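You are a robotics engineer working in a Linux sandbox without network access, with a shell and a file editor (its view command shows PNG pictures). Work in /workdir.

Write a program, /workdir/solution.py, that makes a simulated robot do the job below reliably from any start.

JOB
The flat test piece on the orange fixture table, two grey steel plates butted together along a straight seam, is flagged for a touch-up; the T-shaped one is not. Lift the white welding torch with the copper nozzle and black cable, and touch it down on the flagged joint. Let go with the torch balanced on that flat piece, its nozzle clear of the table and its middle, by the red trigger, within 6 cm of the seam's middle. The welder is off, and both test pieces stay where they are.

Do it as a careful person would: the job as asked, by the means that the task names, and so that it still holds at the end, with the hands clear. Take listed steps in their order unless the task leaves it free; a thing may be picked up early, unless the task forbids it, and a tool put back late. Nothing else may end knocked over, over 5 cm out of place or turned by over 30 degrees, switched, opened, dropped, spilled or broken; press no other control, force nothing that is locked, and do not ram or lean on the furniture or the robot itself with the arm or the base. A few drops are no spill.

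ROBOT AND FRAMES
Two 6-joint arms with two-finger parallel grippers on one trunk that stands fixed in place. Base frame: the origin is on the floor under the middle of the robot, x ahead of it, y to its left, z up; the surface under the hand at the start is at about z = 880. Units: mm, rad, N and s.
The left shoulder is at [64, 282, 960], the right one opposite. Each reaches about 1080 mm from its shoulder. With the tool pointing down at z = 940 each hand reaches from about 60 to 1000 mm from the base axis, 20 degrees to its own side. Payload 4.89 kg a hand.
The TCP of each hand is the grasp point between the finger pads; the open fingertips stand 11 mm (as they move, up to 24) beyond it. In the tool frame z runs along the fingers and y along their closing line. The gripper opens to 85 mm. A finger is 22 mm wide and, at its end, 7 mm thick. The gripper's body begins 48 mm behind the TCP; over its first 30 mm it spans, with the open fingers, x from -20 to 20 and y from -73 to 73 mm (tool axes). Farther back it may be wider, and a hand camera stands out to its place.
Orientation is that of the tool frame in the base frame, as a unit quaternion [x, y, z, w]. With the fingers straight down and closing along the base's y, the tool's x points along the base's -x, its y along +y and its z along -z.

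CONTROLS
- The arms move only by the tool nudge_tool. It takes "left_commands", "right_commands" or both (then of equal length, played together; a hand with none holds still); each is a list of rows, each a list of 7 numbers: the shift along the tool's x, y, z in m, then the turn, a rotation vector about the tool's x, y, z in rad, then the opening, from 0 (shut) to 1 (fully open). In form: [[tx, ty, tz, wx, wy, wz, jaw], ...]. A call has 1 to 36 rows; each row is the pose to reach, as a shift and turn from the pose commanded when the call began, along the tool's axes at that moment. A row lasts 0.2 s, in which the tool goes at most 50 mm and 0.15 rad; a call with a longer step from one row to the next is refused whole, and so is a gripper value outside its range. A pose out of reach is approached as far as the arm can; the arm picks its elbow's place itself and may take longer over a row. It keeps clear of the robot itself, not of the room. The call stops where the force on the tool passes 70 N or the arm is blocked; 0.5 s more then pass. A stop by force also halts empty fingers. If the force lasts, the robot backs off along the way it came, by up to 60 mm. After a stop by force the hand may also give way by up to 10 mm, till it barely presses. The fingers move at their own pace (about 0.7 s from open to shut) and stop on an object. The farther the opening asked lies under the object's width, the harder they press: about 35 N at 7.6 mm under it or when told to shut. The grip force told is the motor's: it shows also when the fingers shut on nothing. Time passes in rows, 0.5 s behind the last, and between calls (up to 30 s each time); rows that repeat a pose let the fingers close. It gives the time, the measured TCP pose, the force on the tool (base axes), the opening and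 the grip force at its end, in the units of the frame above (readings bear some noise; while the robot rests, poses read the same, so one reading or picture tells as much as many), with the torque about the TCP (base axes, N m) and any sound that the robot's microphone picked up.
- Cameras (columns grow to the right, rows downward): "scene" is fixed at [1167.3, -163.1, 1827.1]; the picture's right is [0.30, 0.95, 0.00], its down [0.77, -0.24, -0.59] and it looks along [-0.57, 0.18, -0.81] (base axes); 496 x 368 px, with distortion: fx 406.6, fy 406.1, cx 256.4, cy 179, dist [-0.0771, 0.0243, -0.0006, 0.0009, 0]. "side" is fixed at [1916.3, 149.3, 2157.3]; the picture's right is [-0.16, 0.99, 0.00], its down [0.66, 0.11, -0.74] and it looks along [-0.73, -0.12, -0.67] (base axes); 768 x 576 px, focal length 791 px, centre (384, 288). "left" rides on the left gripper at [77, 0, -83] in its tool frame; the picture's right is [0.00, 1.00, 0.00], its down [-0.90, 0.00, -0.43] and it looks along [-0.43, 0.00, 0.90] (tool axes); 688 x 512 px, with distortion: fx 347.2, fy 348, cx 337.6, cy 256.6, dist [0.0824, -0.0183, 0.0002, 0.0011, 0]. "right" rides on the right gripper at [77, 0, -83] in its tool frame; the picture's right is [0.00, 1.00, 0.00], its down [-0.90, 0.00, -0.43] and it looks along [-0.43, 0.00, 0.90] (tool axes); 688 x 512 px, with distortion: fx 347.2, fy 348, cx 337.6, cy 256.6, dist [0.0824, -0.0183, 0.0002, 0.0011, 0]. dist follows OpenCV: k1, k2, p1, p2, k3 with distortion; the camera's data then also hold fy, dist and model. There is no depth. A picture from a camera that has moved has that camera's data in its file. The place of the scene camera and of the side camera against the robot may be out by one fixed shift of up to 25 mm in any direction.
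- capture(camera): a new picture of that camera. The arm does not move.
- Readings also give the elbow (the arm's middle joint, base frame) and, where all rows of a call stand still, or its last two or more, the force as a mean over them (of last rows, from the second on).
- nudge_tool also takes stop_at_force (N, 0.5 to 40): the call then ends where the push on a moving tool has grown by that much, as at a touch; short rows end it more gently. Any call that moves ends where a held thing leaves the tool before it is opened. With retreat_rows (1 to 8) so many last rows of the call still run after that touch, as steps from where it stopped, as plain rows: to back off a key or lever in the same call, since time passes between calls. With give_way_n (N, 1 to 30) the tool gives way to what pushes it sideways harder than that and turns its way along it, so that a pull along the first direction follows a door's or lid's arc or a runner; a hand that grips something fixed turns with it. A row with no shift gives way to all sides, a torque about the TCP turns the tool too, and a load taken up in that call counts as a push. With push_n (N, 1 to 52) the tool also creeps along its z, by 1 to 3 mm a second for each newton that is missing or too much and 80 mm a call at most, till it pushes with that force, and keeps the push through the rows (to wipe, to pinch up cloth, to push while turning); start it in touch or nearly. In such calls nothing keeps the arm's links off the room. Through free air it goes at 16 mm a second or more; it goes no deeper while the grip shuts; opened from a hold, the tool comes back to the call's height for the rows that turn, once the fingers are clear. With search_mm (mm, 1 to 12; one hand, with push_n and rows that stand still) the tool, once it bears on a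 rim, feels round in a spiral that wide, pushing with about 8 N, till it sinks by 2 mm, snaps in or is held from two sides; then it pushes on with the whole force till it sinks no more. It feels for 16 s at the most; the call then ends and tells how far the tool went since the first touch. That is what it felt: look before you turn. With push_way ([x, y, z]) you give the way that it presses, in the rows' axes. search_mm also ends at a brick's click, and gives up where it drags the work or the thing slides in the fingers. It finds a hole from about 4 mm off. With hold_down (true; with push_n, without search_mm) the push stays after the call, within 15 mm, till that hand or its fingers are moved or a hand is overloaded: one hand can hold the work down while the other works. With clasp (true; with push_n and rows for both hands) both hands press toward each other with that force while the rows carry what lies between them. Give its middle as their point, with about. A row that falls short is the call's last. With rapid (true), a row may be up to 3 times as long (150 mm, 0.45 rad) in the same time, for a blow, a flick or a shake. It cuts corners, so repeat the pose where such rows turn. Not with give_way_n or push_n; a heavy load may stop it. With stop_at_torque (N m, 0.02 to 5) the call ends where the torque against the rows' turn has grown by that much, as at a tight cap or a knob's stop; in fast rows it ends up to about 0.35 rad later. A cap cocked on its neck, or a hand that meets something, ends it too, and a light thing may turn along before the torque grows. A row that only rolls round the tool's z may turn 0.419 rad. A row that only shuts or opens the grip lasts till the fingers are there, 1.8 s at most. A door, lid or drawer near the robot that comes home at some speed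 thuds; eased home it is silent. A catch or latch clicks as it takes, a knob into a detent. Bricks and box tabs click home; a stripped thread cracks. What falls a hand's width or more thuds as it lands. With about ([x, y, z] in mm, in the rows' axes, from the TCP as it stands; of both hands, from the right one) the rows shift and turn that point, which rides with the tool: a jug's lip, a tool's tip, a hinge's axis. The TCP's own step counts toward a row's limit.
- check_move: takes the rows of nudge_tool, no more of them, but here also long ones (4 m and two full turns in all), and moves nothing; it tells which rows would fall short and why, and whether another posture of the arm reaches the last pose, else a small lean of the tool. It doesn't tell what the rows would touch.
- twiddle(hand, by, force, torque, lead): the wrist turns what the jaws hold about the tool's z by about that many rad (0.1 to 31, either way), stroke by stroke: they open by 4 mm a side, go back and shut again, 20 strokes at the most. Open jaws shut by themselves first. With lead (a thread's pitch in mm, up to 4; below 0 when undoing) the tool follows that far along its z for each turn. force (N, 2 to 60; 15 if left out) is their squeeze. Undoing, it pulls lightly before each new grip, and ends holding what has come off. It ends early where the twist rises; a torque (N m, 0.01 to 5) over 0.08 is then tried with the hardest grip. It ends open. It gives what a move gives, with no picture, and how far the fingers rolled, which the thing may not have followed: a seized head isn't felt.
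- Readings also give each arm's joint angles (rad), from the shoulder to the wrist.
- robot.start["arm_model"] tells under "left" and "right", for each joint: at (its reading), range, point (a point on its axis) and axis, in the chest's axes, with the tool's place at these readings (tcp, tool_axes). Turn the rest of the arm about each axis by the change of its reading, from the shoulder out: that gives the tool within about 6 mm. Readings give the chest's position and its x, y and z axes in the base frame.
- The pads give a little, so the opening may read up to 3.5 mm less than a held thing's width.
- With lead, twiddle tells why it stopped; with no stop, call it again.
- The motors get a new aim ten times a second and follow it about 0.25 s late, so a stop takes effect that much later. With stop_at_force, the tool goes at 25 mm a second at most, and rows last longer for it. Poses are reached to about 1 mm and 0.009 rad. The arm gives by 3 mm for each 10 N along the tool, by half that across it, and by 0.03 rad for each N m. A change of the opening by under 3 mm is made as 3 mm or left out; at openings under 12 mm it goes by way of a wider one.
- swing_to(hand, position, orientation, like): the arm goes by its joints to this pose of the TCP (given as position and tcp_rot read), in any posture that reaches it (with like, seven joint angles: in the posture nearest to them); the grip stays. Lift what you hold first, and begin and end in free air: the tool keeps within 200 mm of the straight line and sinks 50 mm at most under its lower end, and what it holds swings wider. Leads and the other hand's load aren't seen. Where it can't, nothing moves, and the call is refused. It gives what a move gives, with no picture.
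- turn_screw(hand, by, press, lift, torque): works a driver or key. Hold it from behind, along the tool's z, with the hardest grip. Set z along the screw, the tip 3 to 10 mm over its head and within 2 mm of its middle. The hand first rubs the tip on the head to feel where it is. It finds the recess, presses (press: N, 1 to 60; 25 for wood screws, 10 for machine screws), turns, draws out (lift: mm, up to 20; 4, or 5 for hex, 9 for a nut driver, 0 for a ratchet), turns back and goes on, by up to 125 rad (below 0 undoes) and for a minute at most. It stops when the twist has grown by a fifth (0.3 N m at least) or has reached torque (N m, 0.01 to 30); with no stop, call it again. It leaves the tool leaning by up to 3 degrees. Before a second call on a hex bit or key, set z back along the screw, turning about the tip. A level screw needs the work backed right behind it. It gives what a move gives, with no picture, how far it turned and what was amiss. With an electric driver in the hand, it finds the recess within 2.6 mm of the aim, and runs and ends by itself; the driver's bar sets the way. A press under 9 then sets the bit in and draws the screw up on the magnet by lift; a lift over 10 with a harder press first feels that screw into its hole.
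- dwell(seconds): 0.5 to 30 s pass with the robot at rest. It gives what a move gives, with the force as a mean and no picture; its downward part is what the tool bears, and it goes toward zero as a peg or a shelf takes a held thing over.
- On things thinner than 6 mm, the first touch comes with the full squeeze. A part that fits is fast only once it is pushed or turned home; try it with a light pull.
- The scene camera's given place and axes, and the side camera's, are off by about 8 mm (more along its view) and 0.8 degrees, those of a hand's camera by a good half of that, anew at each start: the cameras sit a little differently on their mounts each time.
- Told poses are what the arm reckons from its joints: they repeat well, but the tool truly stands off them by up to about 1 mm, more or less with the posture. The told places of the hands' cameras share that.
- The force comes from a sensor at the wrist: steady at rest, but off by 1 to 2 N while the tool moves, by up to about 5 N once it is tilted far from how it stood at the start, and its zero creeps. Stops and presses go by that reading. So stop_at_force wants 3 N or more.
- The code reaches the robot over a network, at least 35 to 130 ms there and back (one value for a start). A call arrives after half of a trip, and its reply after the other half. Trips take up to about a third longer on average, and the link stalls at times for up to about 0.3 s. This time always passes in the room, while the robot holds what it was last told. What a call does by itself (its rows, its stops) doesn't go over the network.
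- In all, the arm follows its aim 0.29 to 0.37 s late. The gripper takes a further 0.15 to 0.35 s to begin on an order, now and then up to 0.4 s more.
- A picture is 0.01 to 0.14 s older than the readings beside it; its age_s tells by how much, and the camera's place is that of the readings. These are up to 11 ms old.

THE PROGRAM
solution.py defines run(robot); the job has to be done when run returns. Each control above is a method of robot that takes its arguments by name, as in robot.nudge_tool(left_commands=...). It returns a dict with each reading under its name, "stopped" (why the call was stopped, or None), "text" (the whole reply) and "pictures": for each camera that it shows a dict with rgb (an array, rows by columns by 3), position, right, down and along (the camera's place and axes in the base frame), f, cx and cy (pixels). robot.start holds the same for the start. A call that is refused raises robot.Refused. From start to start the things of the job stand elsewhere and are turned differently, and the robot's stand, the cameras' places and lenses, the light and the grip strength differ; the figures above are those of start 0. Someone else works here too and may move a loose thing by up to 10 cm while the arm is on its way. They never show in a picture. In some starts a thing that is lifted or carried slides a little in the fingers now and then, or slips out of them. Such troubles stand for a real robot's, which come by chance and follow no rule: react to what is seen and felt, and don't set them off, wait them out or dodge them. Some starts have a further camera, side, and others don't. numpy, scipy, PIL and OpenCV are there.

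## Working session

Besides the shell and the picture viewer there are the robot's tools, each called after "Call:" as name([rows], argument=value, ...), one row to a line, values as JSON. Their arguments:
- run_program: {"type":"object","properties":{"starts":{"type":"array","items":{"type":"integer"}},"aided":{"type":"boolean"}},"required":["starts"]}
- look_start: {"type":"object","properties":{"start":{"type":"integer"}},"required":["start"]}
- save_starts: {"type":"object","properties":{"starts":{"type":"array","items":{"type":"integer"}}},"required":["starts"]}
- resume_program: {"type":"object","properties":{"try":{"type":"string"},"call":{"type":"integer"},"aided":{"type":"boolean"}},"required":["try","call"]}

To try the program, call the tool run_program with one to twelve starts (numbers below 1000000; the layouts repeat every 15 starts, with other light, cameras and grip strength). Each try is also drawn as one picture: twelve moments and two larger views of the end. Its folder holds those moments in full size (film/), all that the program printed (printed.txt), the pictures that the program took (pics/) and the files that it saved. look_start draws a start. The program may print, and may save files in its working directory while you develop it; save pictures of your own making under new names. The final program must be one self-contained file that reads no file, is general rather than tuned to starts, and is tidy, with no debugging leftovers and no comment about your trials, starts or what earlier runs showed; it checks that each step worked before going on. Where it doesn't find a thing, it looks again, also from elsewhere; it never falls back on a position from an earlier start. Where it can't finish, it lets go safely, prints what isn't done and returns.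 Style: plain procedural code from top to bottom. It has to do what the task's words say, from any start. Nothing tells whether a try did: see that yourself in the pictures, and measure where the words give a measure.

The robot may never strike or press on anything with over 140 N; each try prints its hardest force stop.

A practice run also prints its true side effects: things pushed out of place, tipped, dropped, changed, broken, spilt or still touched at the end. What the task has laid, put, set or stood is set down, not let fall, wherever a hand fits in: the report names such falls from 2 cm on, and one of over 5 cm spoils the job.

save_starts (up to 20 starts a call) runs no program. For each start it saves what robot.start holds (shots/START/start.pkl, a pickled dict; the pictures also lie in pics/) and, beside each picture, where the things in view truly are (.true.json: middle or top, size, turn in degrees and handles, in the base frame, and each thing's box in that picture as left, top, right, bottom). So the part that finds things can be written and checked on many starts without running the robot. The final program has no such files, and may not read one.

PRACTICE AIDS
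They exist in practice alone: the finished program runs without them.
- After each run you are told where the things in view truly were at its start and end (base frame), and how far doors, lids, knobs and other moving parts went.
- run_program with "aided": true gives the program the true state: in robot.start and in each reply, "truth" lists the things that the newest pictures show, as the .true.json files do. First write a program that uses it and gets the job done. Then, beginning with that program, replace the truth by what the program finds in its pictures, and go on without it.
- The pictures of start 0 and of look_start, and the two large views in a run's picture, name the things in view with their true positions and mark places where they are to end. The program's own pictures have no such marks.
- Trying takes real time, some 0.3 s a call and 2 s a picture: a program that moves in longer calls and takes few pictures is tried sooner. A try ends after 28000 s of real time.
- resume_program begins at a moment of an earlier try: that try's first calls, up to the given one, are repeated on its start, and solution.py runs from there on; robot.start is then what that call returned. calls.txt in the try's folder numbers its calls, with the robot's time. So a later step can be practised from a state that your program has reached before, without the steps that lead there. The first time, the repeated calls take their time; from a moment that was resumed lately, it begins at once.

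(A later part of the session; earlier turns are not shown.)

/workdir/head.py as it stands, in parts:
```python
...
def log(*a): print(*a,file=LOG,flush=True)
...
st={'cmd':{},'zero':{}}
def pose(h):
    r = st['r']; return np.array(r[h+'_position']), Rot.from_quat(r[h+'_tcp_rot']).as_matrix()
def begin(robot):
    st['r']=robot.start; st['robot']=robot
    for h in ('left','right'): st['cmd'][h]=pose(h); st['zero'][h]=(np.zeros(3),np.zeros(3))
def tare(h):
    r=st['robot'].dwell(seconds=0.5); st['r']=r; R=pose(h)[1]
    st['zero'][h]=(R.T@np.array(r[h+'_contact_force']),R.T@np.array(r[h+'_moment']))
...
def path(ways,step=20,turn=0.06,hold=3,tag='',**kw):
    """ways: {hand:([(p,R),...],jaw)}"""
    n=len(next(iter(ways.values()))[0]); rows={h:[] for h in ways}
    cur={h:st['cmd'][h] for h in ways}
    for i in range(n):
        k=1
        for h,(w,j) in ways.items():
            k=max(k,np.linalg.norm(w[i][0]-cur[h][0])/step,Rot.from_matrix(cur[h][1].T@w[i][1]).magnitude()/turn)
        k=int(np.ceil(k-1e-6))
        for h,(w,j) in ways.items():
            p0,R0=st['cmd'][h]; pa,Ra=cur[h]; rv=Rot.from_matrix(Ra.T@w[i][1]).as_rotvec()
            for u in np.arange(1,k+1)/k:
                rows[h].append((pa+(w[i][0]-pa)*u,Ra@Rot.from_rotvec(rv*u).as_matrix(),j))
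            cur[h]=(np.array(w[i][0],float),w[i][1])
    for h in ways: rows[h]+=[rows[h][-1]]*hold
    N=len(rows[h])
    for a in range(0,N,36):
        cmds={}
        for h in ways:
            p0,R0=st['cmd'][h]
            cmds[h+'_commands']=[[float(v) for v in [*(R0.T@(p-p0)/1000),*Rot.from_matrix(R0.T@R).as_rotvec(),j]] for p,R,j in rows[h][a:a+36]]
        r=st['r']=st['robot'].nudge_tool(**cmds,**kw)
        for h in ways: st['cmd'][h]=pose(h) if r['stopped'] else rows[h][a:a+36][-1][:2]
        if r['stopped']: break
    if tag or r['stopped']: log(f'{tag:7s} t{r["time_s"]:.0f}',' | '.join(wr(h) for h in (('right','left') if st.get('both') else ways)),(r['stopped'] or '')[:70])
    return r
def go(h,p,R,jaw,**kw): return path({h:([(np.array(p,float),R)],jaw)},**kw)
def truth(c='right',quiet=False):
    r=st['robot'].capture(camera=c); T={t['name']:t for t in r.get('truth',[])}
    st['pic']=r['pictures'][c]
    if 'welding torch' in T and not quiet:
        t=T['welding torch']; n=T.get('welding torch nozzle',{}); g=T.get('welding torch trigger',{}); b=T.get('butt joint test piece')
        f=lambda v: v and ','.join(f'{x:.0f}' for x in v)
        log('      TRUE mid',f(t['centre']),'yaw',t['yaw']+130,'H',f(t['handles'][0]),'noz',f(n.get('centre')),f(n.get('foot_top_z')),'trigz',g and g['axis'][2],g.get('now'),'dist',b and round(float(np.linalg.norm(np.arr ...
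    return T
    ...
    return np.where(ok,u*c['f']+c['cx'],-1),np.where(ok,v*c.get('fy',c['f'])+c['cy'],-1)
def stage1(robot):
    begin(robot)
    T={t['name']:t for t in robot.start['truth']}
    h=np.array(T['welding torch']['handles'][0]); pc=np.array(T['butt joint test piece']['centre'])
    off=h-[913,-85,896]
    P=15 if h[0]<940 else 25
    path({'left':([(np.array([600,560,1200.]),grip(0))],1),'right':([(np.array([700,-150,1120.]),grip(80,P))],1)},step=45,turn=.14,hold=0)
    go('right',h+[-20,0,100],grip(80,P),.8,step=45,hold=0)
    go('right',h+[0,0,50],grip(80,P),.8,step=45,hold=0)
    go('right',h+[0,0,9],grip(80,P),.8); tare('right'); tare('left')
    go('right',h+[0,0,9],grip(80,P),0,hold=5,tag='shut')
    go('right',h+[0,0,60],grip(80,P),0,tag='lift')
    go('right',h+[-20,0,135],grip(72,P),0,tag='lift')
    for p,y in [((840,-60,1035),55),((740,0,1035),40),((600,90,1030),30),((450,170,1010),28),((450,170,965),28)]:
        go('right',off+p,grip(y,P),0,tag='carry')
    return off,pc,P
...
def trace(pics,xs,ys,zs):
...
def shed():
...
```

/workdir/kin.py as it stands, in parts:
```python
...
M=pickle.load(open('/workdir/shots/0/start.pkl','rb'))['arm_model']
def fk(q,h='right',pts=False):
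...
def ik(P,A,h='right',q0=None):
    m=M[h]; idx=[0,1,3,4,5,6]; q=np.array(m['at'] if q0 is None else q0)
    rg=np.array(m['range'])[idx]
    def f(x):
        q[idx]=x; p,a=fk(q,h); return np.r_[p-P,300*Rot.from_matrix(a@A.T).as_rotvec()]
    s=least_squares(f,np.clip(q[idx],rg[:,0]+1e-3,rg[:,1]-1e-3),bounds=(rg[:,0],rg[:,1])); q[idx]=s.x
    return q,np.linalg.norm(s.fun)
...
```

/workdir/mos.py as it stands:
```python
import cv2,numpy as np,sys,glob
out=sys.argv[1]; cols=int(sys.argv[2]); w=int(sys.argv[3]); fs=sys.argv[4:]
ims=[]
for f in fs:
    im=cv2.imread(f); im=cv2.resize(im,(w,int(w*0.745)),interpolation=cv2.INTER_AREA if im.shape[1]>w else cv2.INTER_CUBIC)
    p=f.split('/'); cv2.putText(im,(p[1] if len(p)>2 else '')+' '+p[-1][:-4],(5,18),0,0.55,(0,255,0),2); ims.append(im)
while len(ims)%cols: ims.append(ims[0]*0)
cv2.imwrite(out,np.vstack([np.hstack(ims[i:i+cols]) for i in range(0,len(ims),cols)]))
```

```bash
cd /workdir && python3 - <<'EOF'
import kin, numpy as np
from scipy.spatial.transform import Rotation as Rot
def ax(yaw): return np.array([np.cos(np.radians(yaw)),np.sin(np.radians(yaw)),0])
def lat(yaw): return np.array([np.sin(np.radians(yaw)),-np.cos(np.radians(yaw)),0])
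def grip(yaw,pitch=0): return np.c_[-ax(yaw),-lat(yaw),[0,0,-1]]@Rot.from_euler('y',-pitch,degrees=True).as_matrix()
print(np.round(kin.M['left']['range'],2).tolist())
for P,y in [((940,130,1030),-10),((990,180,1030),-10),((930,680,1000),10),((930,680,1100),10),((850,780,1110),25),((980,420,1000),20),((900,700,1000),35)]:
    s=''
    for pit in (0,10,20,30):
        q,e=kin.ik(np.array(P,float),grip(y,pit),'left'); s+=f' | p{pit} e{e:.0f} el{q[3]:.2f} q6 {q[6]:.2f}'
    print(P,y,s)
EOF
cat >> head.py <<'EOF'
def stage1(robot,end=(380,185,975)):
    begin(robot)
    T={t['name']:t for t in robot.start['truth']}
    h=np.array(T['welding torch']['handles'][0]); pc=np.array(T['butt joint test piece']['centre'])
    off=h-[913,-85,896]; h=h-5*ax(80)
    P=15 if h[0]<940 else 25
    path({'left':([(np.array([650,480,1200.]),grip(0))],1),'right':([(np.array([700,-150,1120.]),grip(80,P))],1)},step=45,turn=.14,hold=0)
    go('right',h+[-20,0,100],grip(80,P),.8,step=45,hold=0)
    go('right',h+[0,0,50],grip(80,P),.8,step=45,hold=0)
    go('right',h+[0,0,9],grip(80,P),.8); tare('right')
    go('right',h+[0,0,9],grip(80,P),0,hold=5,tag='shut')
    W=[(h+[0,0,60],grip(80,P)),(h+[-20,0,135],grip(72,P))]+[(off+p,grip(y,P)) for p,y in [((840,-60,1035),55),((740,0,1035),40),((600,90,1030),30),(end,28)]]
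    path({'right':(W,0)},tag='carry')
    return off,pc,P
def stage2(off,l=230,LP=22):
    H=st['cmd']['right'][0]; xg=H[0]+330+l; yg=off[1]+225; pics=[]
    for dy in (60,-60):
        go('left',[xg-90,yg+dy,1140],grip(0,LP),1,step=45,turn=.14); truth('left',1); pics.append(st['pic'])
    C=trace(pics,np.arange(xg-120,xg+41,4.),np.arange(yg-110,yg+110,2.),np.arange(960,1090,3.))
    k=np.abs(C[:,0]-xg)<=30; fy=np.polyfit(C[k,0]-xg,C[k,1],1); fz=np.polyfit(C[k,0]-xg,C[k,2],1)
    ly=np.degrees(np.arctan(fy[0])); G=np.array([xg,fy[1],fz[1]+4]); log('cable',G.round(),round(ly),round(np.degrees(np.arctan(fz[0]))),C[:,3].mean().round(2))
    R=grip(ly,LP); go('left',G-70*R[:,2],R,.7,step=40,hold=0); go('left',G,R,.7); tare('left'); go('left',G,R,0,hold=5,tag='grip')
    return G,ly
def stage3(pc,P,G0,ly0,l=230,LP=22,Y=88,Yg=85,sc=-62,k=.95,phi=12,ly=0,ox=-110,oy=60,zo=1110,gz=985):
    st['both']=1; H0=st['cmd']['right'][0]; Y0=28
    H=pc-(sc+5)*ax(Y)-8*lat(Y); H[2]=995
    K=H+340*ax(Yg)+58*lat(Yg); G=K+l*k*ax(phi); G[2]=zo; o=np.array([ox,oy,0]); L=ly0+phi+10+ly
    rel=lambda G,H,Y: np.array([(G-H)@ax(Y),(G-H)@lat(Y),G[2]-H[2]])
    Hs=[];Ls=[]
    for u in (.17,.33,.5,.67,.83,1):
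        Hu=H0+(H+o-H0)*u; Hu[2]=H0[2]+(995-H0[2])*min(1,3*u); Yu=Y0+(Yg-Y0)*u; ph=-8+(phi+8)*u; ku=1+(k-1)*u
        K0=H0+340*ax(Y0)+58*lat(Y0); err=G0-K0-l*ax(-8)
        Gu=Hu+340*ax(Yu)+58*lat(Yu)+l*ku*ax(ph)+err*(1-u); Gu[2]=G0[2]+(zo-G0[2])*min(1,2.5*u)
        Hs.append((Hu,grip(Yu,P))); Ls.append((Gu,grip(ly0+(L-ly0)*u,LP)))
    path({'right':(Hs[:3],0),'left':(Ls[:3],0)},tag='half'); path({'right':(Hs[3:],0),'left':(Ls[3:],0)},tag='over'); truth('scene')
    H[2]=945; G[2]=gz
    path({'right':([(H,grip((Y+Yg)/2,P))],0),'left':([(G,grip(L,LP))],0)},tag='laid'); truth('scene')
    shed(); st['both']=0
def stage4(pc,P,Y,sc=-62):
    def at(Y,z,tag):
        H=pc-(sc+5)*ax(Y)-8*lat(Y); H[2]=z; go('right',H,grip(Y,P),0,tag=tag)
    at(Y,940,'yaw'); truth()
    for i in range(6):
        Mz=(np.array(st['r']['right_moment'])-pose('right')[1]@st['zero']['right'][1])[2]
        if Mz>-.5: break
        Y-=2.5; at(Y,940,'yaw')
    for z in (922,916,912): at(Y,z,'down')
    truth(); p,R=st['cmd']['right']
    go('right',p,R,.7,hold=5,tag='Ropen'); go('right',p+[0,0,120],R,.7,tag='Rup'); st['robot'].dwell(seconds=4); truth(); truth('scene',1)
def survey(off):
    for y in (480,630):
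        go('left',off+[800,y,1280],grip(0,10),1,step=45); truth('left',1)
EOF
cat head.py > solution.py; cat >> solution.py <<'EOF'
def run(robot):
    off,pc,P=stage1(robot); G,ly=stage2(off); stage3(pc,P,G,ly,Y=90,Yg=86); stage4(pc,P,90); survey(off)
EOF
```

```text
[[-2.97, 2.97], [-1.66, 1.95], [0.0, 0.0], [0.03, 2.86], [-1.15, 4.76], [-2.97, 2.97], [-3.05, 3.05]]
(940, 130, 1030) -10  | p0 e43 el0.03 q6 -0.01 | p10 e9 el0.03 q6 -0.00 | p20 e0 el0.56 q6 -0.00 | p30 e0 el0.84 q6 -0.00
(990, 180, 1030) -10  | p0 e67 el0.03 q6 -0.07 | p10 e33 el0.03 q6 -0.07 | p20 e0 el0.03 q6 -0.06 | p30 e0 el0.63 q6 -0.06
(930, 680, 1000) 10  | p0 e22 el0.03 q6 -0.27 | p10 e0 el0.39 q6 -0.27 | p20 e0 el0.77 q6 -0.27 | p30 e0 el1.00 q6 -0.27
(930, 680, 1100) 10  | p0 e51 el0.03 q6 -0.27 | p10 e17 el0.03 q6 -0.27 | p20 e0 el0.47 q6 -0.27 | p30 e0 el0.80 q6 -0.27
(850, 780, 1110) 25  | p0 e27 el0.03 q6 -0.15 | p10 e0 el0.31 q6 -0.15 | p20 e0 el0.74 q6 -0.15 | p30 e0 el0.99 q6 -0.15
(980, 420, 1000) 20  | p0 e31 el0.03 q6 0.20 | p10 e0 el0.14 q6 0.21 | p20 e0 el0.65 q6 0.21 | p30 e0 el0.89 q6 0.20
(900, 700, 1000) 35  | p0 e6 el0.03 q6 0.14 | p10 e0 el0.60 q6 0.14 | p20 e0 el0.88 q6 0.14 | p30 e0 el1.08 q6 0.14
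```

Call:
run_program(starts=[6], aided=true)

```text
start 6: the program ran to its end; ended at 88 s after 48 calls; force stops 0; side effects: none; picture: runs/012_start6/film.png
truly, at the start (base frame, mm): welding torch middle [869.0, -214.0, 896.0], turned -50.0 degrees; butt joint test piece middle [590.0, 234.0, 884.0], turned -169.0 degrees; toggle clamp arm middle [630.0, -435.0, 1013.0], turned to -0.1 degrees (shut -3.0, open 78.0); clamp piston rod middle [540.0, -435.0, 968.0], slid to -0.1 (shut -4.0, open 50.0); steel beam workpiece middle [722.0, 215.0, 925.0], turned -90.0 degrees; T-joint test piece middle [495.0, 390.0, 902.0], turned -90.0 degrees; side pusher valve lever middle [309.0, -151.0, 848.0], turned to 50.0 degrees (shut -50.0, open 50.0); clamp valve lever middle [309.0, -306.0, 848.0], turned to 50.0 degrees (shut -50.0, open 50.0); side pusher pad middle [807.0, -35.0, 930.0], slid to 1.0 (shut -22.0, open 3.0); side pusher pad middle [807.0, 425.0, 930.0], slid to 1.0 (shut -22.0, open 3.0); welding torch nozzle middle [834.0, -353.0, 896.0], turned -50.0 degrees
truly, at the end (base frame, mm): welding torch middle [513.0, 254.0, 924.0], turned -85.0 degrees; butt joint test piece middle [590.0, 234.0, 884.0], turned -169.0 degrees; welding torch trigger middle [544.0, 277.0, 932.0], slid to -0.0 (shut 0.0, open 4.0); steel beam workpiece middle [722.0, 215.0, 925.0], turned -90.0 degrees; T-joint test piece middle [495.0, 390.0, 902.0], turned -90.0 degrees; side pusher pad middle [807.0, 425.0, 930.0], slid to 1.0 (shut -22.0, open 3.0); welding torch nozzle middle [403.0, 166.0, 892.0], turned -85.0 degrees; side pusher pad middle [807.0, -35.0, 930.0], slid to 1.0 (shut -22.0, open 3.0)
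truly, parts that move: toggle clamp arm turns from -3 (shut) to 78 (open) degrees: -0.1 at the start, -0.1 to -0.1 on the way, -0.1 at the end; clamp piston rod slides from -4 (shut) to 50 (open) mm: -0.1 at the start, -0.1 to -0.1 on the way, -0.1 at the end; side pusher valve lever turns from -50 (shut) to 50 (open) degrees: 50 at the start, 50 to 50 on the way, 50 at the end; clamp valve lever turns from -50 (shut) to 50 (open) degrees: 50 at the start, 50 to 50 on the way, 50 at the end; side pusher pad slides from -22 (shut) to 3 (open) mm: 1 at the start, 1 to 1 on the way, 1 at the end; welding torch trigger slides from 0 (shut) to 4 (open) mm: -0 at the start, -0 to 0.1 on the way, -0 at the end; toggle clamp arm turns from -3 (shut) to 78 (open) degrees: -0.1 at the start, -0.1 to -0.1 on the way, -0.1 at the end; toggle clamp arm turns from -3 (shut) to 78 (open) degrees: -0.1 at the start, -0.1 to -0.1 on the way, -0.1 at the end
```

```bash
cd /workdir && d=$(ls -d runs/* | tail -1); cat $d/log.txt; python3 mos.py /tmp/m.png 4 420 $d/pics/*.png
```

```text
shut    t12 R 912,-140,906 y80 w37 F -0.1,-0.5,-0.1 M -0.00,0.04,0.07 
carry   t22 R 384,134,976 y27 w36 F 10.8,5.8,-12.2 M 0.39,-0.16,-0.67 
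cable [ 940.  160. 1009.] -20 -2 1.35
grip    t33 L 850,127,1140 y0 w0 F 0.1,0.0,0.1 M 0.04,-0.03,0.02 
half    t39 R 430,241,995 y54 w40 F 3.3,10.4,-13.0 M 0.48,-0.01,-1.94 | L 692,410,1240 y11 w0 F -0.1,0.3,-0.1 M 0.06,-0.02,0.03 
over    t43 R 479,347,995 y80 w48 F -5.4,14.3,-13.3 M 0.57,0.27,-3.21 | L 496,607,1241 y22 w0 F -0.1,0.5,-0.2 M 0.10,0.04,0.04 
      TRUE mid 413,295,980 yaw 58.0 H 482,352,985 noz 328,181,958 941,974 trigz -0.3 0.1 dist 207
laid    t47 R 584,290,947 y86 w46 F -2.8,2.5,-11.0 M 0.07,0.38,-1.29 | L 619,589,1116 y22 w0 F 0.0,0.5,-0.1 M 0.06,0.07,0.03 
      TRUE mid 526,229,923 yaw 68.0 H 586,295,936 noz 460,106,890 875,906 trigz -0.27 -0.0 dist 72
Lopen   t50 R 584,290,947 y86 w46 F -2.8,2.4,-10.9 M 0.10,0.30,-1.26 | L 619,588,1116 y22 w85 F -0.1,0.4,-0.1 M 0.03,0.03,0.01 
Lup     t52 R 584,290,947 y86 w46 F -3.2,2.7,-10.9 M 0.15,0.26,-1.21 | L 619,588,1141 y22 w85 F 0.0,0.4,-0.2 M 0.05,0.02,0.01 
Lup     t54 R 584,290,947 y86 w46 F -3.2,2.6,-10.7 M 0.13,0.28,-1.25 | L 619,588,1171 y22 w85 F 0.0,0.6,-0.1 M 0.11,0.01,0.02 
Lup     t56 R 584,290,947 y86 w46 F -3.2,2.5,-10.6 M 0.26,0.09,-1.25 | L 619,588,1230 y22 w85 F -0.0,0.7,0.0 M 0.08,0.02,0.02 
yaw     t57 R 583,290,942 y88 w46 F -2.2,2.4,-8.4 M 0.36,0.03,-1.53 
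      TRUE mid 527,228,920 yaw 69.0 H 585,295,931 noz 463,102,891 876,906 trigz -0.26 -0.0 dist 70
yaw     t59 R 586,290,942 y86 w46 F -3.8,3.0,-9.1 M 0.10,0.04,-1.06 
yaw     t61 R 589,291,942 y83 w46 F -3.6,3.0,-9.0 M 0.10,0.05,-1.05 
yaw     t62 R 592,290,942 y81 w46 F -2.4,4.6,-9.3 M 0.22,0.12,-1.19 
yaw     t64 R 594,291,942 y79 w46 F -1.9,4.0,-8.0 M 0.15,0.09,-0.97 
yaw     t65 R 596,291,943 y77 w46 F -1.9,2.4,-6.9 M 0.16,0.07,-0.79 
yaw     t67 R 598,290,944 y75 w45 F -1.2,2.0,-4.1 M 0.19,0.04,-0.58 
down    t69 R 598,290,942 y74 w45 F -1.6,1.5,24.4 M 0.44,0.07,-0.76 
down    t70 R 598,291,940 y74 w45 F -3.0,0.5,31.4 M 0.43,0.18,-0.94 
down    t72 R 598,292,935 y74 w44 F -1.5,-0.1,29.4 M 0.41,0.11,-1.03 
      TRUE mid 530,241,920 yaw 58.0 H 601,295,931 noz 442,130,891 876,906 trigz -0.27 -0.0 dist 67
Ropen   t75 R 597,292,937 y73 w60 F 1.3,-0.3,-0.1 M 0.11,0.11,-0.08 
Rup     t78 R 598,291,1032 y75 w60 F -0.5,-0.1,-0.7 M -0.03,0.08,-0.03 
      TRUE mid 513,254,924 yaw 45.0 H 594,291,934 noz 403,166,892 876,909 trigz -0.36 -0.0 dist 86
```

View /tmp/m.png

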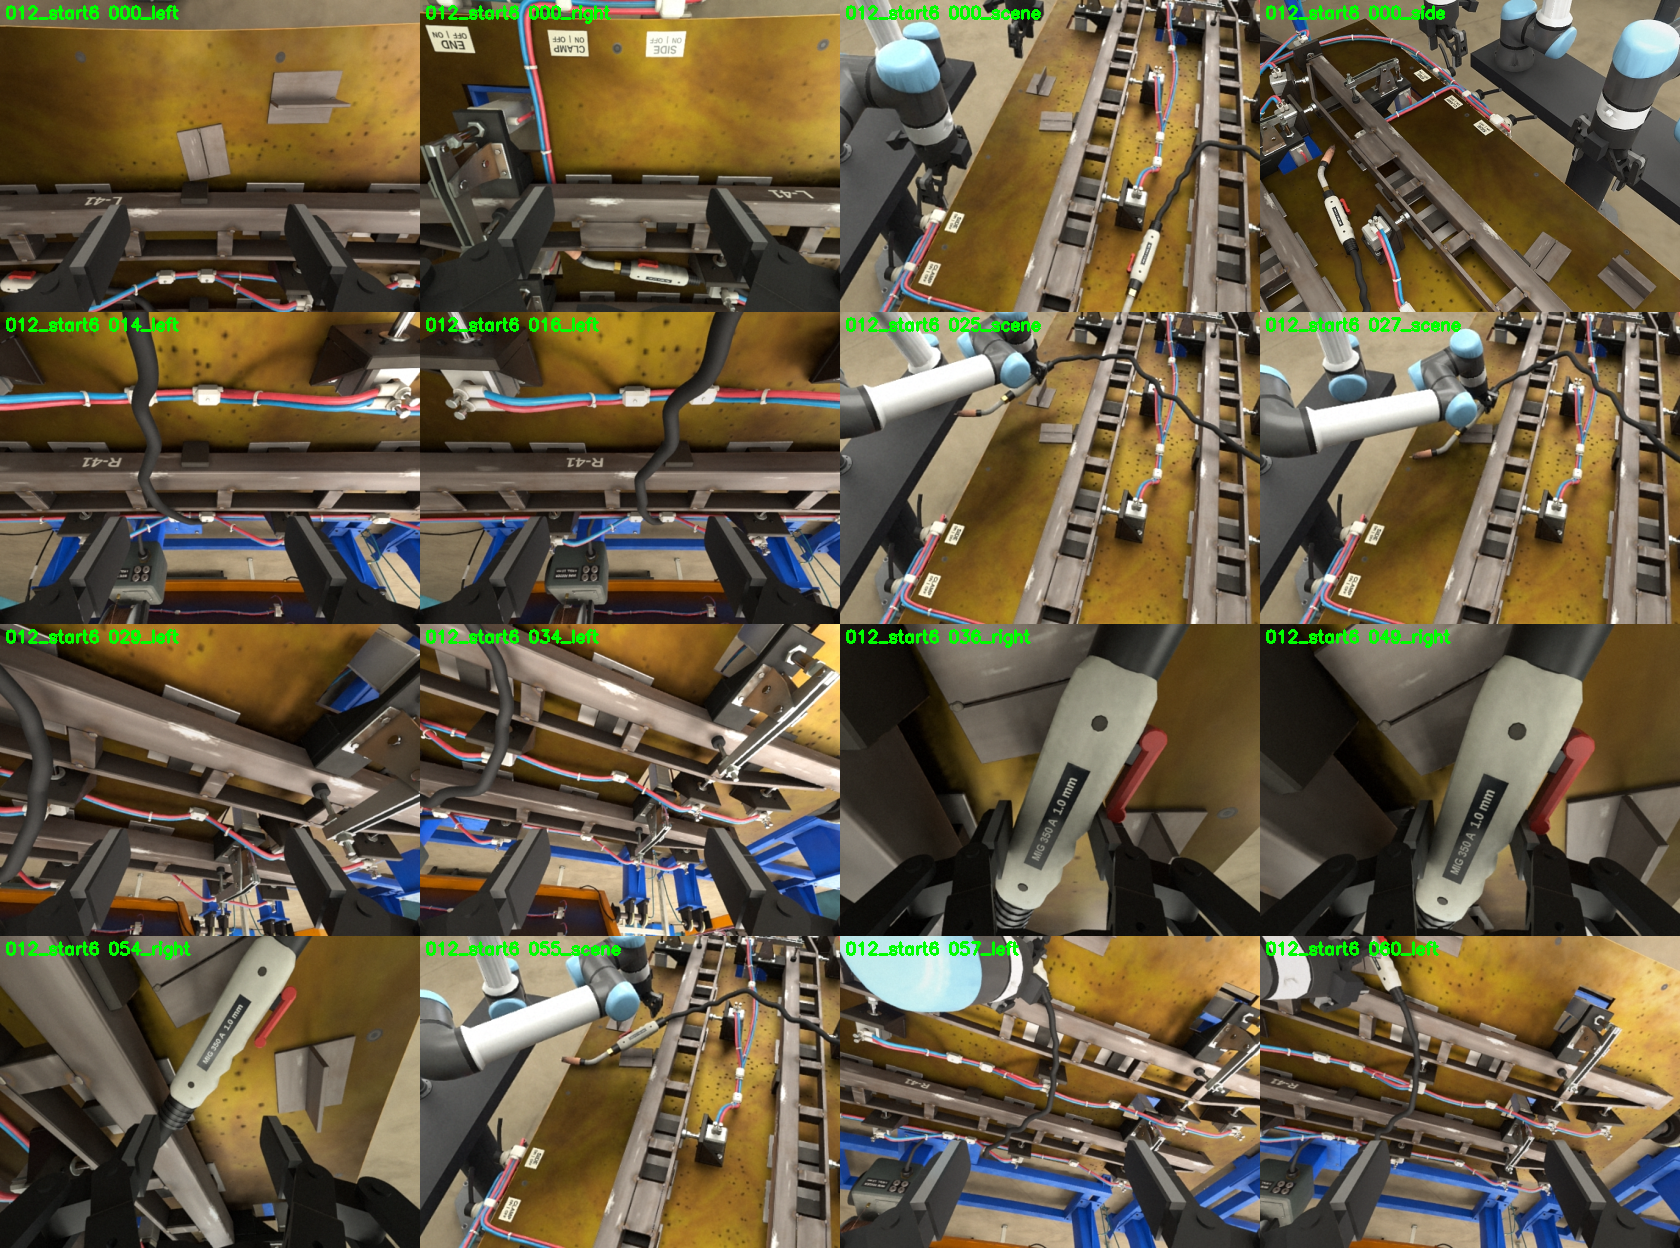

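```bash
cd /workdir && sed -n 8,20p runs/012_start6/calls.txt | tr '\n' ';'; python3 - <<'EOF'
s=open('/workdir/head.py').read()
s=s.replace("        if r['stopped']: break\n","        if r['stopped']: break\n        for h in ways:\n            if hold and a+36>=N and np.linalg.norm(pose(h)[0]-st['cmd'][h][0])>18: log('OFF',h,st['cmd'][h][0].round(),pose(h)[0],r['text'][:400]); raise SystemExit\n")
open('/workdir/head.py','w').write(s)
EOF
cat head.py > solution.py; cat >> solution.py <<'EOF'
def run(robot):
    begin(robot)
    p0,R0=pose('left')
    for G,y,pit in [((915,169,1074),-20,22),((940,160,1009),-20,22),((940,160,1009),0,22),((940,160,1009),0,14),((900,160,1009),0,10),((940,260,1009),0,22)]:
        R=grip(y,pit); r=robot.check_move(left_commands=[[*map(float,R0.T@(np.array(G)-p0)/1000),*map(float,Rot.from_matrix(R0.T@R).as_rotvec()),1]])
        log(G,y,pit,r['text'][:330])
    log(robot.start['left_elbow'],robot.start['right_elbow'],robot.start['left_joint angles'],robot.start['right_joint angles'])
    go('left',(915,169,1074),grip(-20,22),.7)
EOF
```

```text
8 22.2 s nudge_tool;9 25.1 s nudge_tool;10 25.2 s capture;11 26.8 s nudge_tool;12 26.9 s capture;13 28.7 s nudge_tool;14 29.7 s nudge_tool;15 30.8 s dwell;16 33.4 s nudge_tool;17 38.6 s nudge_tool;18 43.1 s nudge_tool;19 43.3 s capture;20 47.1 s nudge_tool;
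```

Call:
resume_program(try="012_start6", call=12, aided=true)

```text
start 6: the program ran to its end; ended at 29 s after 7 calls; force stops 0; side effects: torch is still touched; picture: runs/013_start6/film.png
truly, at the start (base frame, mm): welding torch middle [869.0, -214.0, 896.0], turned -50.0 degrees; butt joint test piece middle [590.0, 234.0, 884.0], turned -169.0 degrees; toggle clamp arm middle [630.0, -435.0, 1013.0], turned to -0.1 degrees (shut -3.0, open 78.0); clamp piston rod middle [540.0, -435.0, 968.0], slid to -0.1 (shut -4.0, open 50.0); steel beam workpiece middle [722.0, 215.0, 925.0], turned -90.0 degrees; T-joint test piece middle [495.0, 390.0, 902.0], turned -90.0 degrees; side pusher valve lever middle [309.0, -151.0, 848.0], turned to 50.0 degrees (shut -50.0, open 50.0); clamp valve lever middle [309.0, -306.0, 848.0], turned to 50.0 degrees (shut -50.0, open 50.0); side pusher pad middle [807.0, -35.0, 930.0], slid to 1.0 (shut -22.0, open 3.0); side pusher pad middle [807.0, 425.0, 930.0], slid to 1.0 (shut -22.0, open 3.0); welding torch nozzle middle [834.0, -353.0, 896.0], turned -50.0 degrees
truly, at the end (base frame, mm): welding torch middle [301.0, 127.0, 959.0], turned -104.0 degrees; butt joint test piece middle [590.0, 234.0, 884.0], turned -169.0 degrees; welding torch trigger middle [338.0, 140.0, 964.0], slid to -0.0 (shut 0.0, open 4.0); welding torch nozzle middle [168.0, 76.0, 939.0], turned -104.0 degrees; side pusher pad middle [807.0, -35.0, 930.0], slid to 1.0 (shut -22.0, open 3.0); steel beam workpiece middle [722.0, 215.0, 925.0], turned -90.0 degrees; T-joint test piece middle [495.0, 390.0, 902.0], turned -90.0 degrees; steel beam workpiece middle [1072.0, 215.0, 925.0], turned -90.0 degrees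; side pusher valve lever middle [309.0, -151.0, 848.0], turned to 50.0 degrees (shut -50.0, open 50.0); side pusher pad middle [807.0, 425.0, 930.0], slid to 1.0 (shut -22.0, open 3.0); torch cable middle [1138.0, 175.0, 871.0]; side pusher pad middle [1157.0, -35.0, 930.0], slid to 1.0 (shut -22.0, open 3.0)
truly, parts that move: toggle clamp arm turns from -3 (shut) to 78 (open) degrees: -0.1 at the start, -0.1 to -0.1 on the way, -0.1 at the end; clamp piston rod slides from -4 (shut) to 50 (open) mm: -0.1 at the start, -0.1 to -0.1 on the way, -0.1 at the end; side pusher valve lever turns from -50 (shut) to 50 (open) degrees: 50 at the start, 50 to 50 on the way, 50 at the end; clamp valve lever turns from -50 (shut) to 50 (open) degrees: 50 at the start, 50 to 50 on the way, 50 at the end; side pusher pad slides from -22 (shut) to 3 (open) mm: 1 at the start, 1 to 1 on the way, 1 at the end; welding torch trigger slides from 0 (shut) to 4 (open) mm: -0 at the start, -0 to -0 on the way, -0 at the end; toggle clamp arm turns from -3 (shut) to 78 (open) degrees: -0.1 at the start, -0.1 to -0.1 on the way, -0.1 at the end; toggle clamp arm turns from -3 (shut) to 78 (open) degrees: -0.1 at the start, -0.1 to -0.1 on the way, -0.1 at the end
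```

```bash
cd /workdir && d=$(ls -d runs/* | tail -1); cat $d/log.txt
```

```text
(915, 169, 1074) -20 22 left hand would fall short: row 1 (row 1: the arm would meet the other arm; short by 101.0 mm and 0.349 rad; no clear posture reaches the last pose from here; it does with the tool turned by [-0.087, -0.244, 0.0] rad about the base axes)
(940, 160, 1009) -20 22 left hand would fall short: row 1 (row 1: the arm would meet the other arm; short by 162.0 mm and 0.349 rad; no clear posture reaches the last pose from here; it does with the tool turned by [-0.087, -0.244, 0.0] rad about the base axes)
(940, 160, 1009) 0 22 left hand would fall short: row 1 (row 1: the arm would meet the other arm; short by 162.0 mm and 0.0 rad; no clear posture reaches the last pose from here; it does with the tool turned by [-0.244, 0.0, -0.105] rad about the base axes)
(940, 160, 1009) 0 14 left hand would fall short: row 1 (row 1: the arm would meet the other arm; short by 162.0 mm and 0.14 rad; no clear posture reaches the last pose from here; it does with the tool turned by [-0.367, -0.367, -0.087] rad about the base axes)
(900, 160, 1009) 0 10 left hand would fall short: row 1 (row 1: the arm would meet the other arm; short by 143.0 mm and 0.209 rad; no clear posture reaches the last pose from here; it does with the tool turned by [-0.175, -0.192, -0.035] rad about the base axes)
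(940, 260, 1009) 0 22 every row is in reach
[315.1, 355.9, 1294.0] [136.1, -318.9, 1366.1] [0.22, 0.667, 0.0, 0.817, 1.857, 1.655, 0.206] [0.866, 0.302, 0.0, 1.751, 2.311, 1.66, 0.384]
OFF left [ 915.  169. 1074.] [ 850.4  126.9 1139.5] time_s: 29.2
left_position: [850.4, 126.9, 1139.5]
left_tcp_rot: [-0.002, 0.982, 0.001, 0.19]
left_contact_force: [0.5, 0.9, 0.6]
left_moment: [-0.09, 0.12, -0.01]
left_gripper_width: 59.3
left_finger_force: 0.1
left_joint angles: [0.22, 0.668, 0.0, 0.815, 1.857, 1.655, 0.208]
left_elbow: [315.1, 355.9, 1294.0]
left hand out of reach, approached as far as the arm can: row 1 (row 1: the arm would m
```

```bash
cd /workdir && cat > arms.py <<'EOF'
import kin, numpy as np
from scipy.spatial.transform import Rotation as Rot
def ax(yaw): return np.array([np.cos(np.radians(yaw)),np.sin(np.radians(yaw)),0])
def lat(yaw): return np.array([np.sin(np.radians(yaw)),-np.cos(np.radians(yaw)),0])
def grip(yaw,pitch=0): return np.c_[-ax(yaw),-lat(yaw),[0,0,-1]]@Rot.from_euler('y',-pitch,degrees=True).as_matrix()
def poly(q,h):
    P,A,o=kin.fk(q,h,True); return np.array(o+[P])
def dense(X): return np.vstack([np.linspace(a,b,20) for a,b in zip(X[:-1],X[1:])])
def gap(ql,qr):
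    a,b=dense(poly(ql,'left')),dense(poly(qr,'right')); d=np.linalg.norm(a[:,None]-b,axis=2); i,j=np.unravel_index(d.argmin(),d.shape); return d.min(),i//20,j//20
def test(G,ly,lp,H,Y,P):
    ql,el=kin.ik(np.array(G,float),grip(ly,lp),'left'); qr,er=kin.ik(np.array(H,float),grip(Y,P),'right')
    g=gap(ql,qr); return f'gap {g[0]:.0f}({g[1]},{g[2]}) e{el:.0f},{er:.0f} el{ql[3]:.2f}'
if __name__=='__main__':
    ql,qr=[0.22,0.667,0.0,0.817,1.857,1.655,0.206],[0.866,0.302,0.0,1.751,2.311,1.66,0.384]
    print(poly(ql,'left').round().tolist()); print(poly(qr,'right').round().tolist()); print(gap(ql,qr))
    R=((384,134,976),27,15)
    for G,y,p in [((915,169,1074),-20,22),((940,160,1009),0,22),((900,160,1009),0,10),((940,260,1009),0,22),((850,245,1140),0,22)]: print(G,test(G,y,p,*R))
    print('007',test((855,185,1023),-10,0,(450,120,965),28,15))
    for H,Y,P in [((420,60,975),25,15),((420,60,975),25,25),((420,0,975),28,25),((420,-60,975),28,25),((380,0,975),28,25)]:
        print(H,P,[test((H[0]+530,gy,1010),-5,25,H,Y,P) for gy in (60,110,160)])
EOF
python3 arms.py
```

```text
[[60.0, 420.0, 960.0], [30.0, 285.0, 960.0], [30.0, 285.0, 960.0], [315.0, 356.0, 1294.0], [696.0, 271.0, 1328.0], [668.0, 147.0, 1328.0], [797.0, 127.0, 1272.0], [850.0, 127.0, 1140.0]]
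[[60.0, -420.0, 960.0], [-45.0, -331.0, 960.0], [-45.0, -331.0, 960.0], [137.0, -319.0, 1366.0], [362.0, -55.0, 1184.0], [265.0, 28.0, 1184.0], [351.0, 115.0, 1113.0], [384.0, 134.0, 976.0]]
(np.float64(263.1386902271968), np.int64(2), np.int64(5))
(915, 169, 1074) gap 253(2,5) e0,0 el0.76
(940, 160, 1009) gap 232(2,5) e0,0 el0.72
(900, 160, 1009) gap 231(2,5) e0,0 el0.62
(940, 260, 1009) gap 260(2,5) e0,0 el0.88
(850, 245, 1140) gap 291(2,5) e0,0 el1.00
007 gap 281(2,5) e0,0 el0.60
(420, 60, 975) 15 ['gap 271(2,5) e0,0 el0.47', 'gap 294(2,5) e0,0 el0.63', 'gap 314(2,5) e0,0 el0.75']
(420, 60, 975) 25 ['gap 278(2,6) e0,0 el0.47', 'gap 300(2,5) e0,0 el0.63', 'gap 318(2,5) e0,0 el0.75']
(420, 0, 975) 25 ['gap 339(2,6) e0,0 el0.47', 'gap 361(2,6) e0,0 el0.63', 'gap 378(2,6) e0,0 el0.75']
(420, -60, 975) 25 ['gap 398(2,6) e0,0 el0.47', 'gap 419(2,6) e0,0 el0.63', 'gap 436(2,6) e0,0 el0.75']
(380, 0, 975) 25 ['gap 346(2,6) e0,0 el0.76', 'gap 363(2,6) e0,0 el0.87', 'gap 376(2,6) e0,0 el0.97']
```

```bash
cd /workdir && python3 - <<'EOF'
s=open('head.py').read()
s=s.replace("def stage1(robot,end=(380,185,975)):","def stage1(robot):")
s=s.replace("[((840,-60,1035),55),((740,0,1035),40),((600,90,1030),30),(end,28)]]","[((840,-65,1040),55),((740,-35,1040),40),((600,0,1030),31),((410-off[0],30,990),29)]]")
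s=s.replace("l=230,LP=22","l=200,LP=24").replace("yg=off[1]+225","yg=off[1]+185").replace("for dy in (60,-60):","for dy in (80,-30):").replace("Y0=28","Y0=29").replace("ph=-8+(phi+8)*u","ph=ly0+(phi-ly0)*u").replace("l*ax(-8)","l*ax(ly0)").replace("L=ly0+phi+10+ly","L=phi+ly")
s=s.replace("log('OFF',h,st['cmd'][h][0].round(),pose(h)[0],r['text'][:400])","log('OFF',h,st['cmd'][h][0].round(),pose(h)[0],[x[:150] for x in r['text'].split(chr(10)) if 'reach' in x])")
open('head.py','w').write(s)
EOF
cat head.py > solution.py; cat >> solution.py <<'EOF'
def run(robot):
    off,pc,P=stage1(robot); G,ly=stage2(off); stage3(pc,P,G,ly,Y=90,Yg=86,phi=14); stage4(pc,P,90); survey(off)
EOF
```

```text
(no output)
```

Call:
run_program(starts=[6], aided=true)

```text
start 6: the program ran to its end; ended at 78 s after 40 calls; force stops 0; side effects: torch is still touched; picture: runs/014_start6/film.png
truly, at the start (base frame, mm): welding torch middle [869.0, -214.0, 896.0], turned -50.0 degrees; butt joint test piece middle [590.0, 234.0, 884.0], turned -169.0 degrees; toggle clamp arm middle [630.0, -435.0, 1013.0], turned to -0.1 degrees (shut -3.0, open 78.0); clamp piston rod middle [540.0, -435.0, 968.0], slid to -0.1 (shut -4.0, open 50.0); steel beam workpiece middle [722.0, 215.0, 925.0], turned -90.0 degrees; T-joint test piece middle [495.0, 390.0, 902.0], turned -90.0 degrees; side pusher valve lever middle [309.0, -151.0, 848.0], turned to 50.0 degrees (shut -50.0, open 50.0); clamp valve lever middle [309.0, -306.0, 848.0], turned to 50.0 degrees (shut -50.0, open 50.0); side pusher pad middle [807.0, -35.0, 930.0], slid to 1.0 (shut -22.0, open 3.0); side pusher pad middle [807.0, 425.0, 930.0], slid to 1.0 (shut -22.0, open 3.0); welding torch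 nozzle middle [834.0, -353.0, 896.0], turned -50.0 degrees
truly, at the end (base frame, mm): welding torch middle [551.0, 224.0, 910.0], turned -51.0 degrees; butt joint test piece middle [590.0, 234.0, 884.0], turned -169.0 degrees; welding torch trigger middle [563.0, 262.0, 915.0], slid to -0.0 (shut 0.0, open 4.0); steel beam workpiece middle [722.0, 215.0, 925.0], turned -90.0 degrees; T-joint test piece middle [495.0, 390.0, 902.0], turned -90.0 degrees; welding torch nozzle middle [512.0, 87.0, 891.0], turned -51.0 degrees; side pusher pad middle [807.0, 425.0, 930.0], slid to 1.0 (shut -22.0, open 3.0); clamp piston rod middle [890.0, 795.0, 968.0], slid to -0.1 (shut -4.0, open 50.0); toggle clamp arm middle [981.0, 795.0, 1013.0], turned to -0.1 degrees (shut -3.0, open 78.0); toggle clamp arm middle [631.0, 795.0, 1013.0], turned to -0.1 degrees (shut -3.0, open 78.0); side pusher pad middle [807.0, 870.0, 930.0], slid to 1.0 (shut -22.0, open 3.0); side pusher pad middle [1157.0, 425.0, 930.0], slid to 1.0 (shut -22.0, open 3.0); side pusher pad middle [807.0, -35.0, 930.0], slid to 1.0 (shut -22.0, open 3.0); torch cable middle [1170.0, 372.0, 879.0]; steel beam workpiece middle [1072.0, 215.0, 925.0], turned -90.0 degrees; clamp piston rod middle [540.0, 795.0, 968.0], slid to -0.1 (shut -4.0, open 50.0)
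truly, parts that move: toggle clamp arm turns from -3 (shut) to 78 (open) degrees: -0.1 at the start, -0.1 to -0.1 on the way, -0.1 at the end; clamp piston rod slides from -4 (shut) to 50 (open) mm: -0.1 at the start, -0.1 to -0.1 on the way, -0.1 at the end; side pusher valve lever turns from -50 (shut) to 50 (open) degrees: 50 at the start, 50 to 50 on the way, 50 at the end; clamp valve lever turns from -50 (shut) to 50 (open) degrees: 50 at the start, 50 to 50 on the way, 50 at the end; side pusher pad slides from -22 (shut) to 3 (open) mm: 1 at the start, 0.8 to 1 on the way, 1 at the end; welding torch trigger slides from 0 (shut) to 4 (open) mm: -0 at the start, -0 to -0 on the way, -0 at the end; toggle clamp arm turns from -3 (shut) to 78 (open) degrees: -0.1 at the start, -0.1 to -0.1 on the way, -0.1 at the end; toggle clamp arm turns from -3 (shut) to 78 (open) degrees: -0.1 at the start, -0.1 to -0.1 on the way, -0.1 at the end
```

```bash
cd /workdir && d=$(ls -d runs/* | tail -1); cat $d/log.txt; python3 mos.py /tmp/m.png 4 400 $(ls $d/pics/*.png | tail -n +5)
```

```text
shut    t12 R 912,-140,906 y80 w37 F -0.1,-0.5,-0.1 M -0.00,0.04,0.07 
carry   t21 R 413,-20,992 y29 w36 F 8.8,3.7,-11.5 M 0.14,0.34,-0.39 
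cable [ 940.   68. 1009.] -13 3 1.13
grip    t35 L 940,69,1009 y-14 w15 F -0.8,1.1,0.4 M -0.04,-0.04,-0.31 
half    t41 R 444,165,998 y57 w36 F 5.9,4.1,-9.6 M 0.07,0.31,-0.58 | L 874,429,1109 y-2 w16 F 3.4,9.6,-3.7 M -0.19,0.74,-1.05 
over    t46 R 473,351,995 y86 w36 F -0.0,1.3,-11.1 M -0.11,0.15,-0.22 | L 744,728,1107 y11 w18 F 13.2,15.6,-6.3 M -0.31,0.47,-1.38 
      TRUE mid 440,282,949 yaw 90.0 H 476,359,977 noz 419,150,894 874,914 trigz -0.17 -0.0 dist 168
laid    t49 R 582,290,946 y88 w36 F -2.6,-0.9,-10.1 M -0.02,-0.32,-0.08 | L 849,673,989 y12 w17 F 3.3,0.7,3.6 M -0.26,1.07,-1.06 
      TRUE mid 552,215,917 yaw 89.0 H 584,298,928 noz 535,74,891 876,906 trigz -0.16 -0.0 dist 50
Lopen   t52 R 583,291,945 y88 w36 F 0.4,0.8,-12.2 M -0.22,0.01,-0.31 | L 848,672,986 y14 w85 F 1.8,3.4,1.0 M 0.04,0.02,0.03 
Lside   t54 R 583,291,945 y88 w36 F 0.1,0.7,-12.6 M -0.18,0.00,-0.30 | L 854,652,985 y14 w85 F 2.8,3.2,0.6 M 0.02,-0.05,0.07 
Lside   t55 R 583,291,946 y88 w36 F -0.5,0.5,-12.7 M -0.16,-0.01,-0.40 | L 859,631,985 y14 w85 F 3.4,2.6,0.6 M 0.05,-0.07,0.10 
Lside   t57 R 583,291,946 y88 w36 F -0.6,1.3,-12.6 M -0.12,0.01,-0.58 | L 864,609,985 y14 w85 F 2.0,1.7,0.9 M 0.01,-0.02,0.07 
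Lside   t59 R 583,291,946 y87 w36 F -0.7,2.0,-12.2 M -0.09,0.05,-0.75 | L 869,588,986 y14 w85 F 1.1,1.0,0.6 M -0.01,0.03,0.02 
Lmore   t61 R 583,291,946 y87 w36 F -1.6,2.3,-12.5 M -0.02,0.12,-0.88 | L 875,564,986 y14 w85 F 0.8,-0.7,1.1 M -0.02,-0.12,-0.02 
Lup     t62 R 584,292,946 y87 w36 F -0.9,3.3,-12.0 M 0.01,0.29,-1.01 | L 875,564,1010 y14 w85 F 0.2,0.2,-0.4 M 0.04,0.04,0.00 
Lup     t64 R 584,292,946 y87 w36 F -0.9,3.4,-12.1 M 0.04,0.27,-1.00 | L 875,564,1040 y14 w85 F 0.0,0.4,-0.7 M 0.05,0.06,0.01 
Lup     t66 R 584,292,946 y87 w36 F -0.9,3.3,-12.1 M 0.01,0.28,-1.01 | L 875,564,1100 y14 w85 F 0.1,0.4,-0.3 M 0.07,0.06,0.01 
yaw     t68 R 584,291,940 y88 w36 F -0.9,3.5,-11.6 M 0.04,0.23,-1.10 
      TRUE mid 552,217,915 yaw 88.0 H 585,299,923 noz 535,75,892 878,907 trigz -0.19 -0.0 dist 48
yaw     t70 R 586,292,940 y86 w36 F -0.7,2.8,-11.5 M -0.06,0.26,-0.95 
yaw     t71 R 589,292,941 y84 w36 F -0.9,2.2,-11.5 M -0.10,0.29,-0.85 
yaw     t73 R 591,292,940 y82 w36 F -0.9,1.3,-11.2 M -0.06,0.18,-0.59 
yaw     t74 R 593,292,942 y80 w36 F -0.3,1.5,-8.3 M -0.08,0.17,-0.40 
down    t76 R 594,292,935 y80 w36 F 1.4,1.3,10.8 M -0.01,0.02,-0.50 
OFF right [592. 292. 916.] [593.6 292.6 934.7] []
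```

View /tmp/m.png

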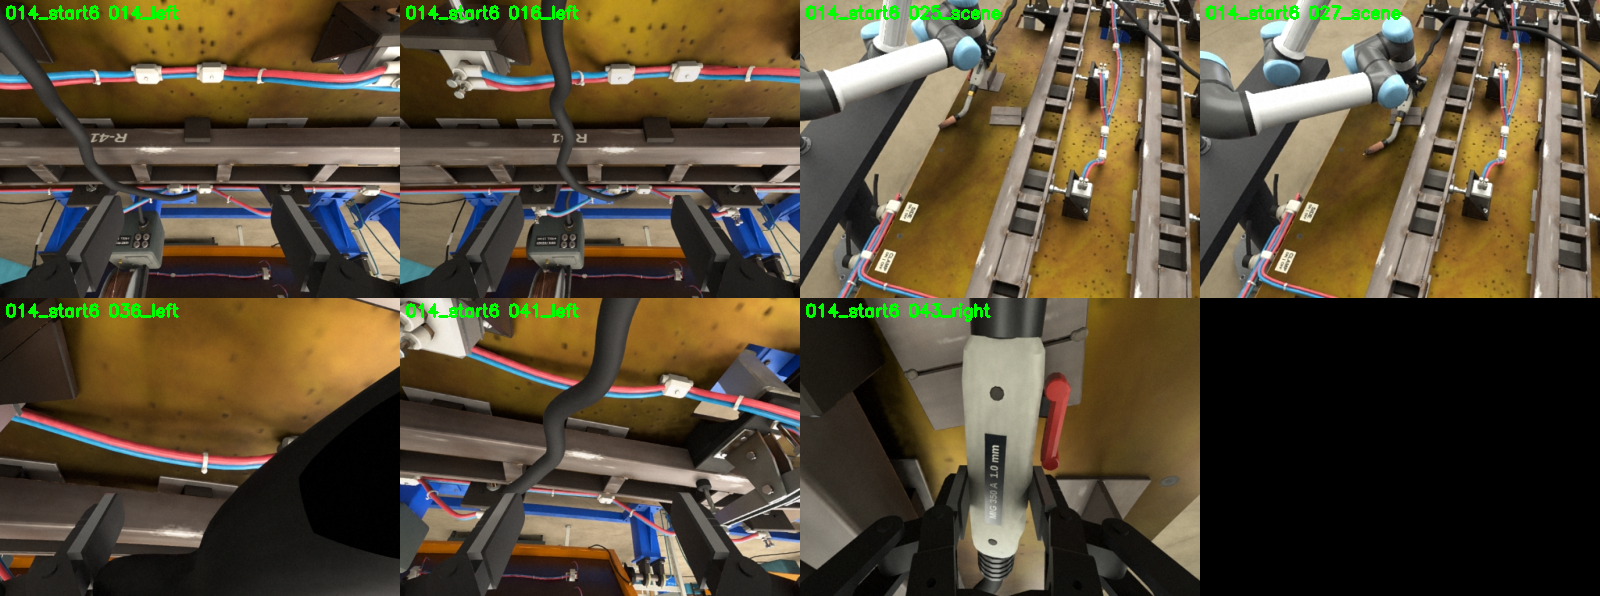

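```bash
cd /workdir && sed -n 30,36p runs/014_start6/calls.txt | tr '\n' ';'; cat >> head.py <<'EOF'
def stage4(pc,P,Y,sc=-62,back=0):
    def at(Y,z,tag):
        H=pc-(sc+5)*ax(Y)-8*lat(Y); H[2]=z; go('right',H,grip(Y,P),0,tag=tag)
    for z in (935,924,918,914): at(Y,z,'down')
    truth()
    for y in np.arange(1,back+1)*2: at(Y-y,915,'yaw')
    p,R=st['cmd']['right']; p=pose('right')[0]
    go('right',p,R,.52,hold=5,tag='Ropen'); truth(); go('right',p,R,.85,hold=5,tag='Ropen');truth(); go('right',p+[0,0,120],R,.85,tag='Rup'); st['robot'].dwell(seconds=4); truth(); truth('scene',1)
def survey(off):
    for y in (480,630):
        go('left',off+[800,y,1280],grip(0,10),1,step=45); truth('left',1)
EOF
cat head.py > solution.py; cat >> solution.py <<'EOF'
def run(robot):
    begin(robot); st['cmd']['right']=(st['cmd']['right'][0],grip(88,15))
    stage4(np.array([590,234,884.]),15,90); survey(np.array([0,-50,0]))
EOF
```

```text
30 64.3 s nudge_tool;31 66.3 s nudge_tool;32 66.4 s capture;33 68.0 s nudge_tool;34 68.1 s capture;35 69.7 s nudge_tool;36 71.3 s nudge_tool;
```

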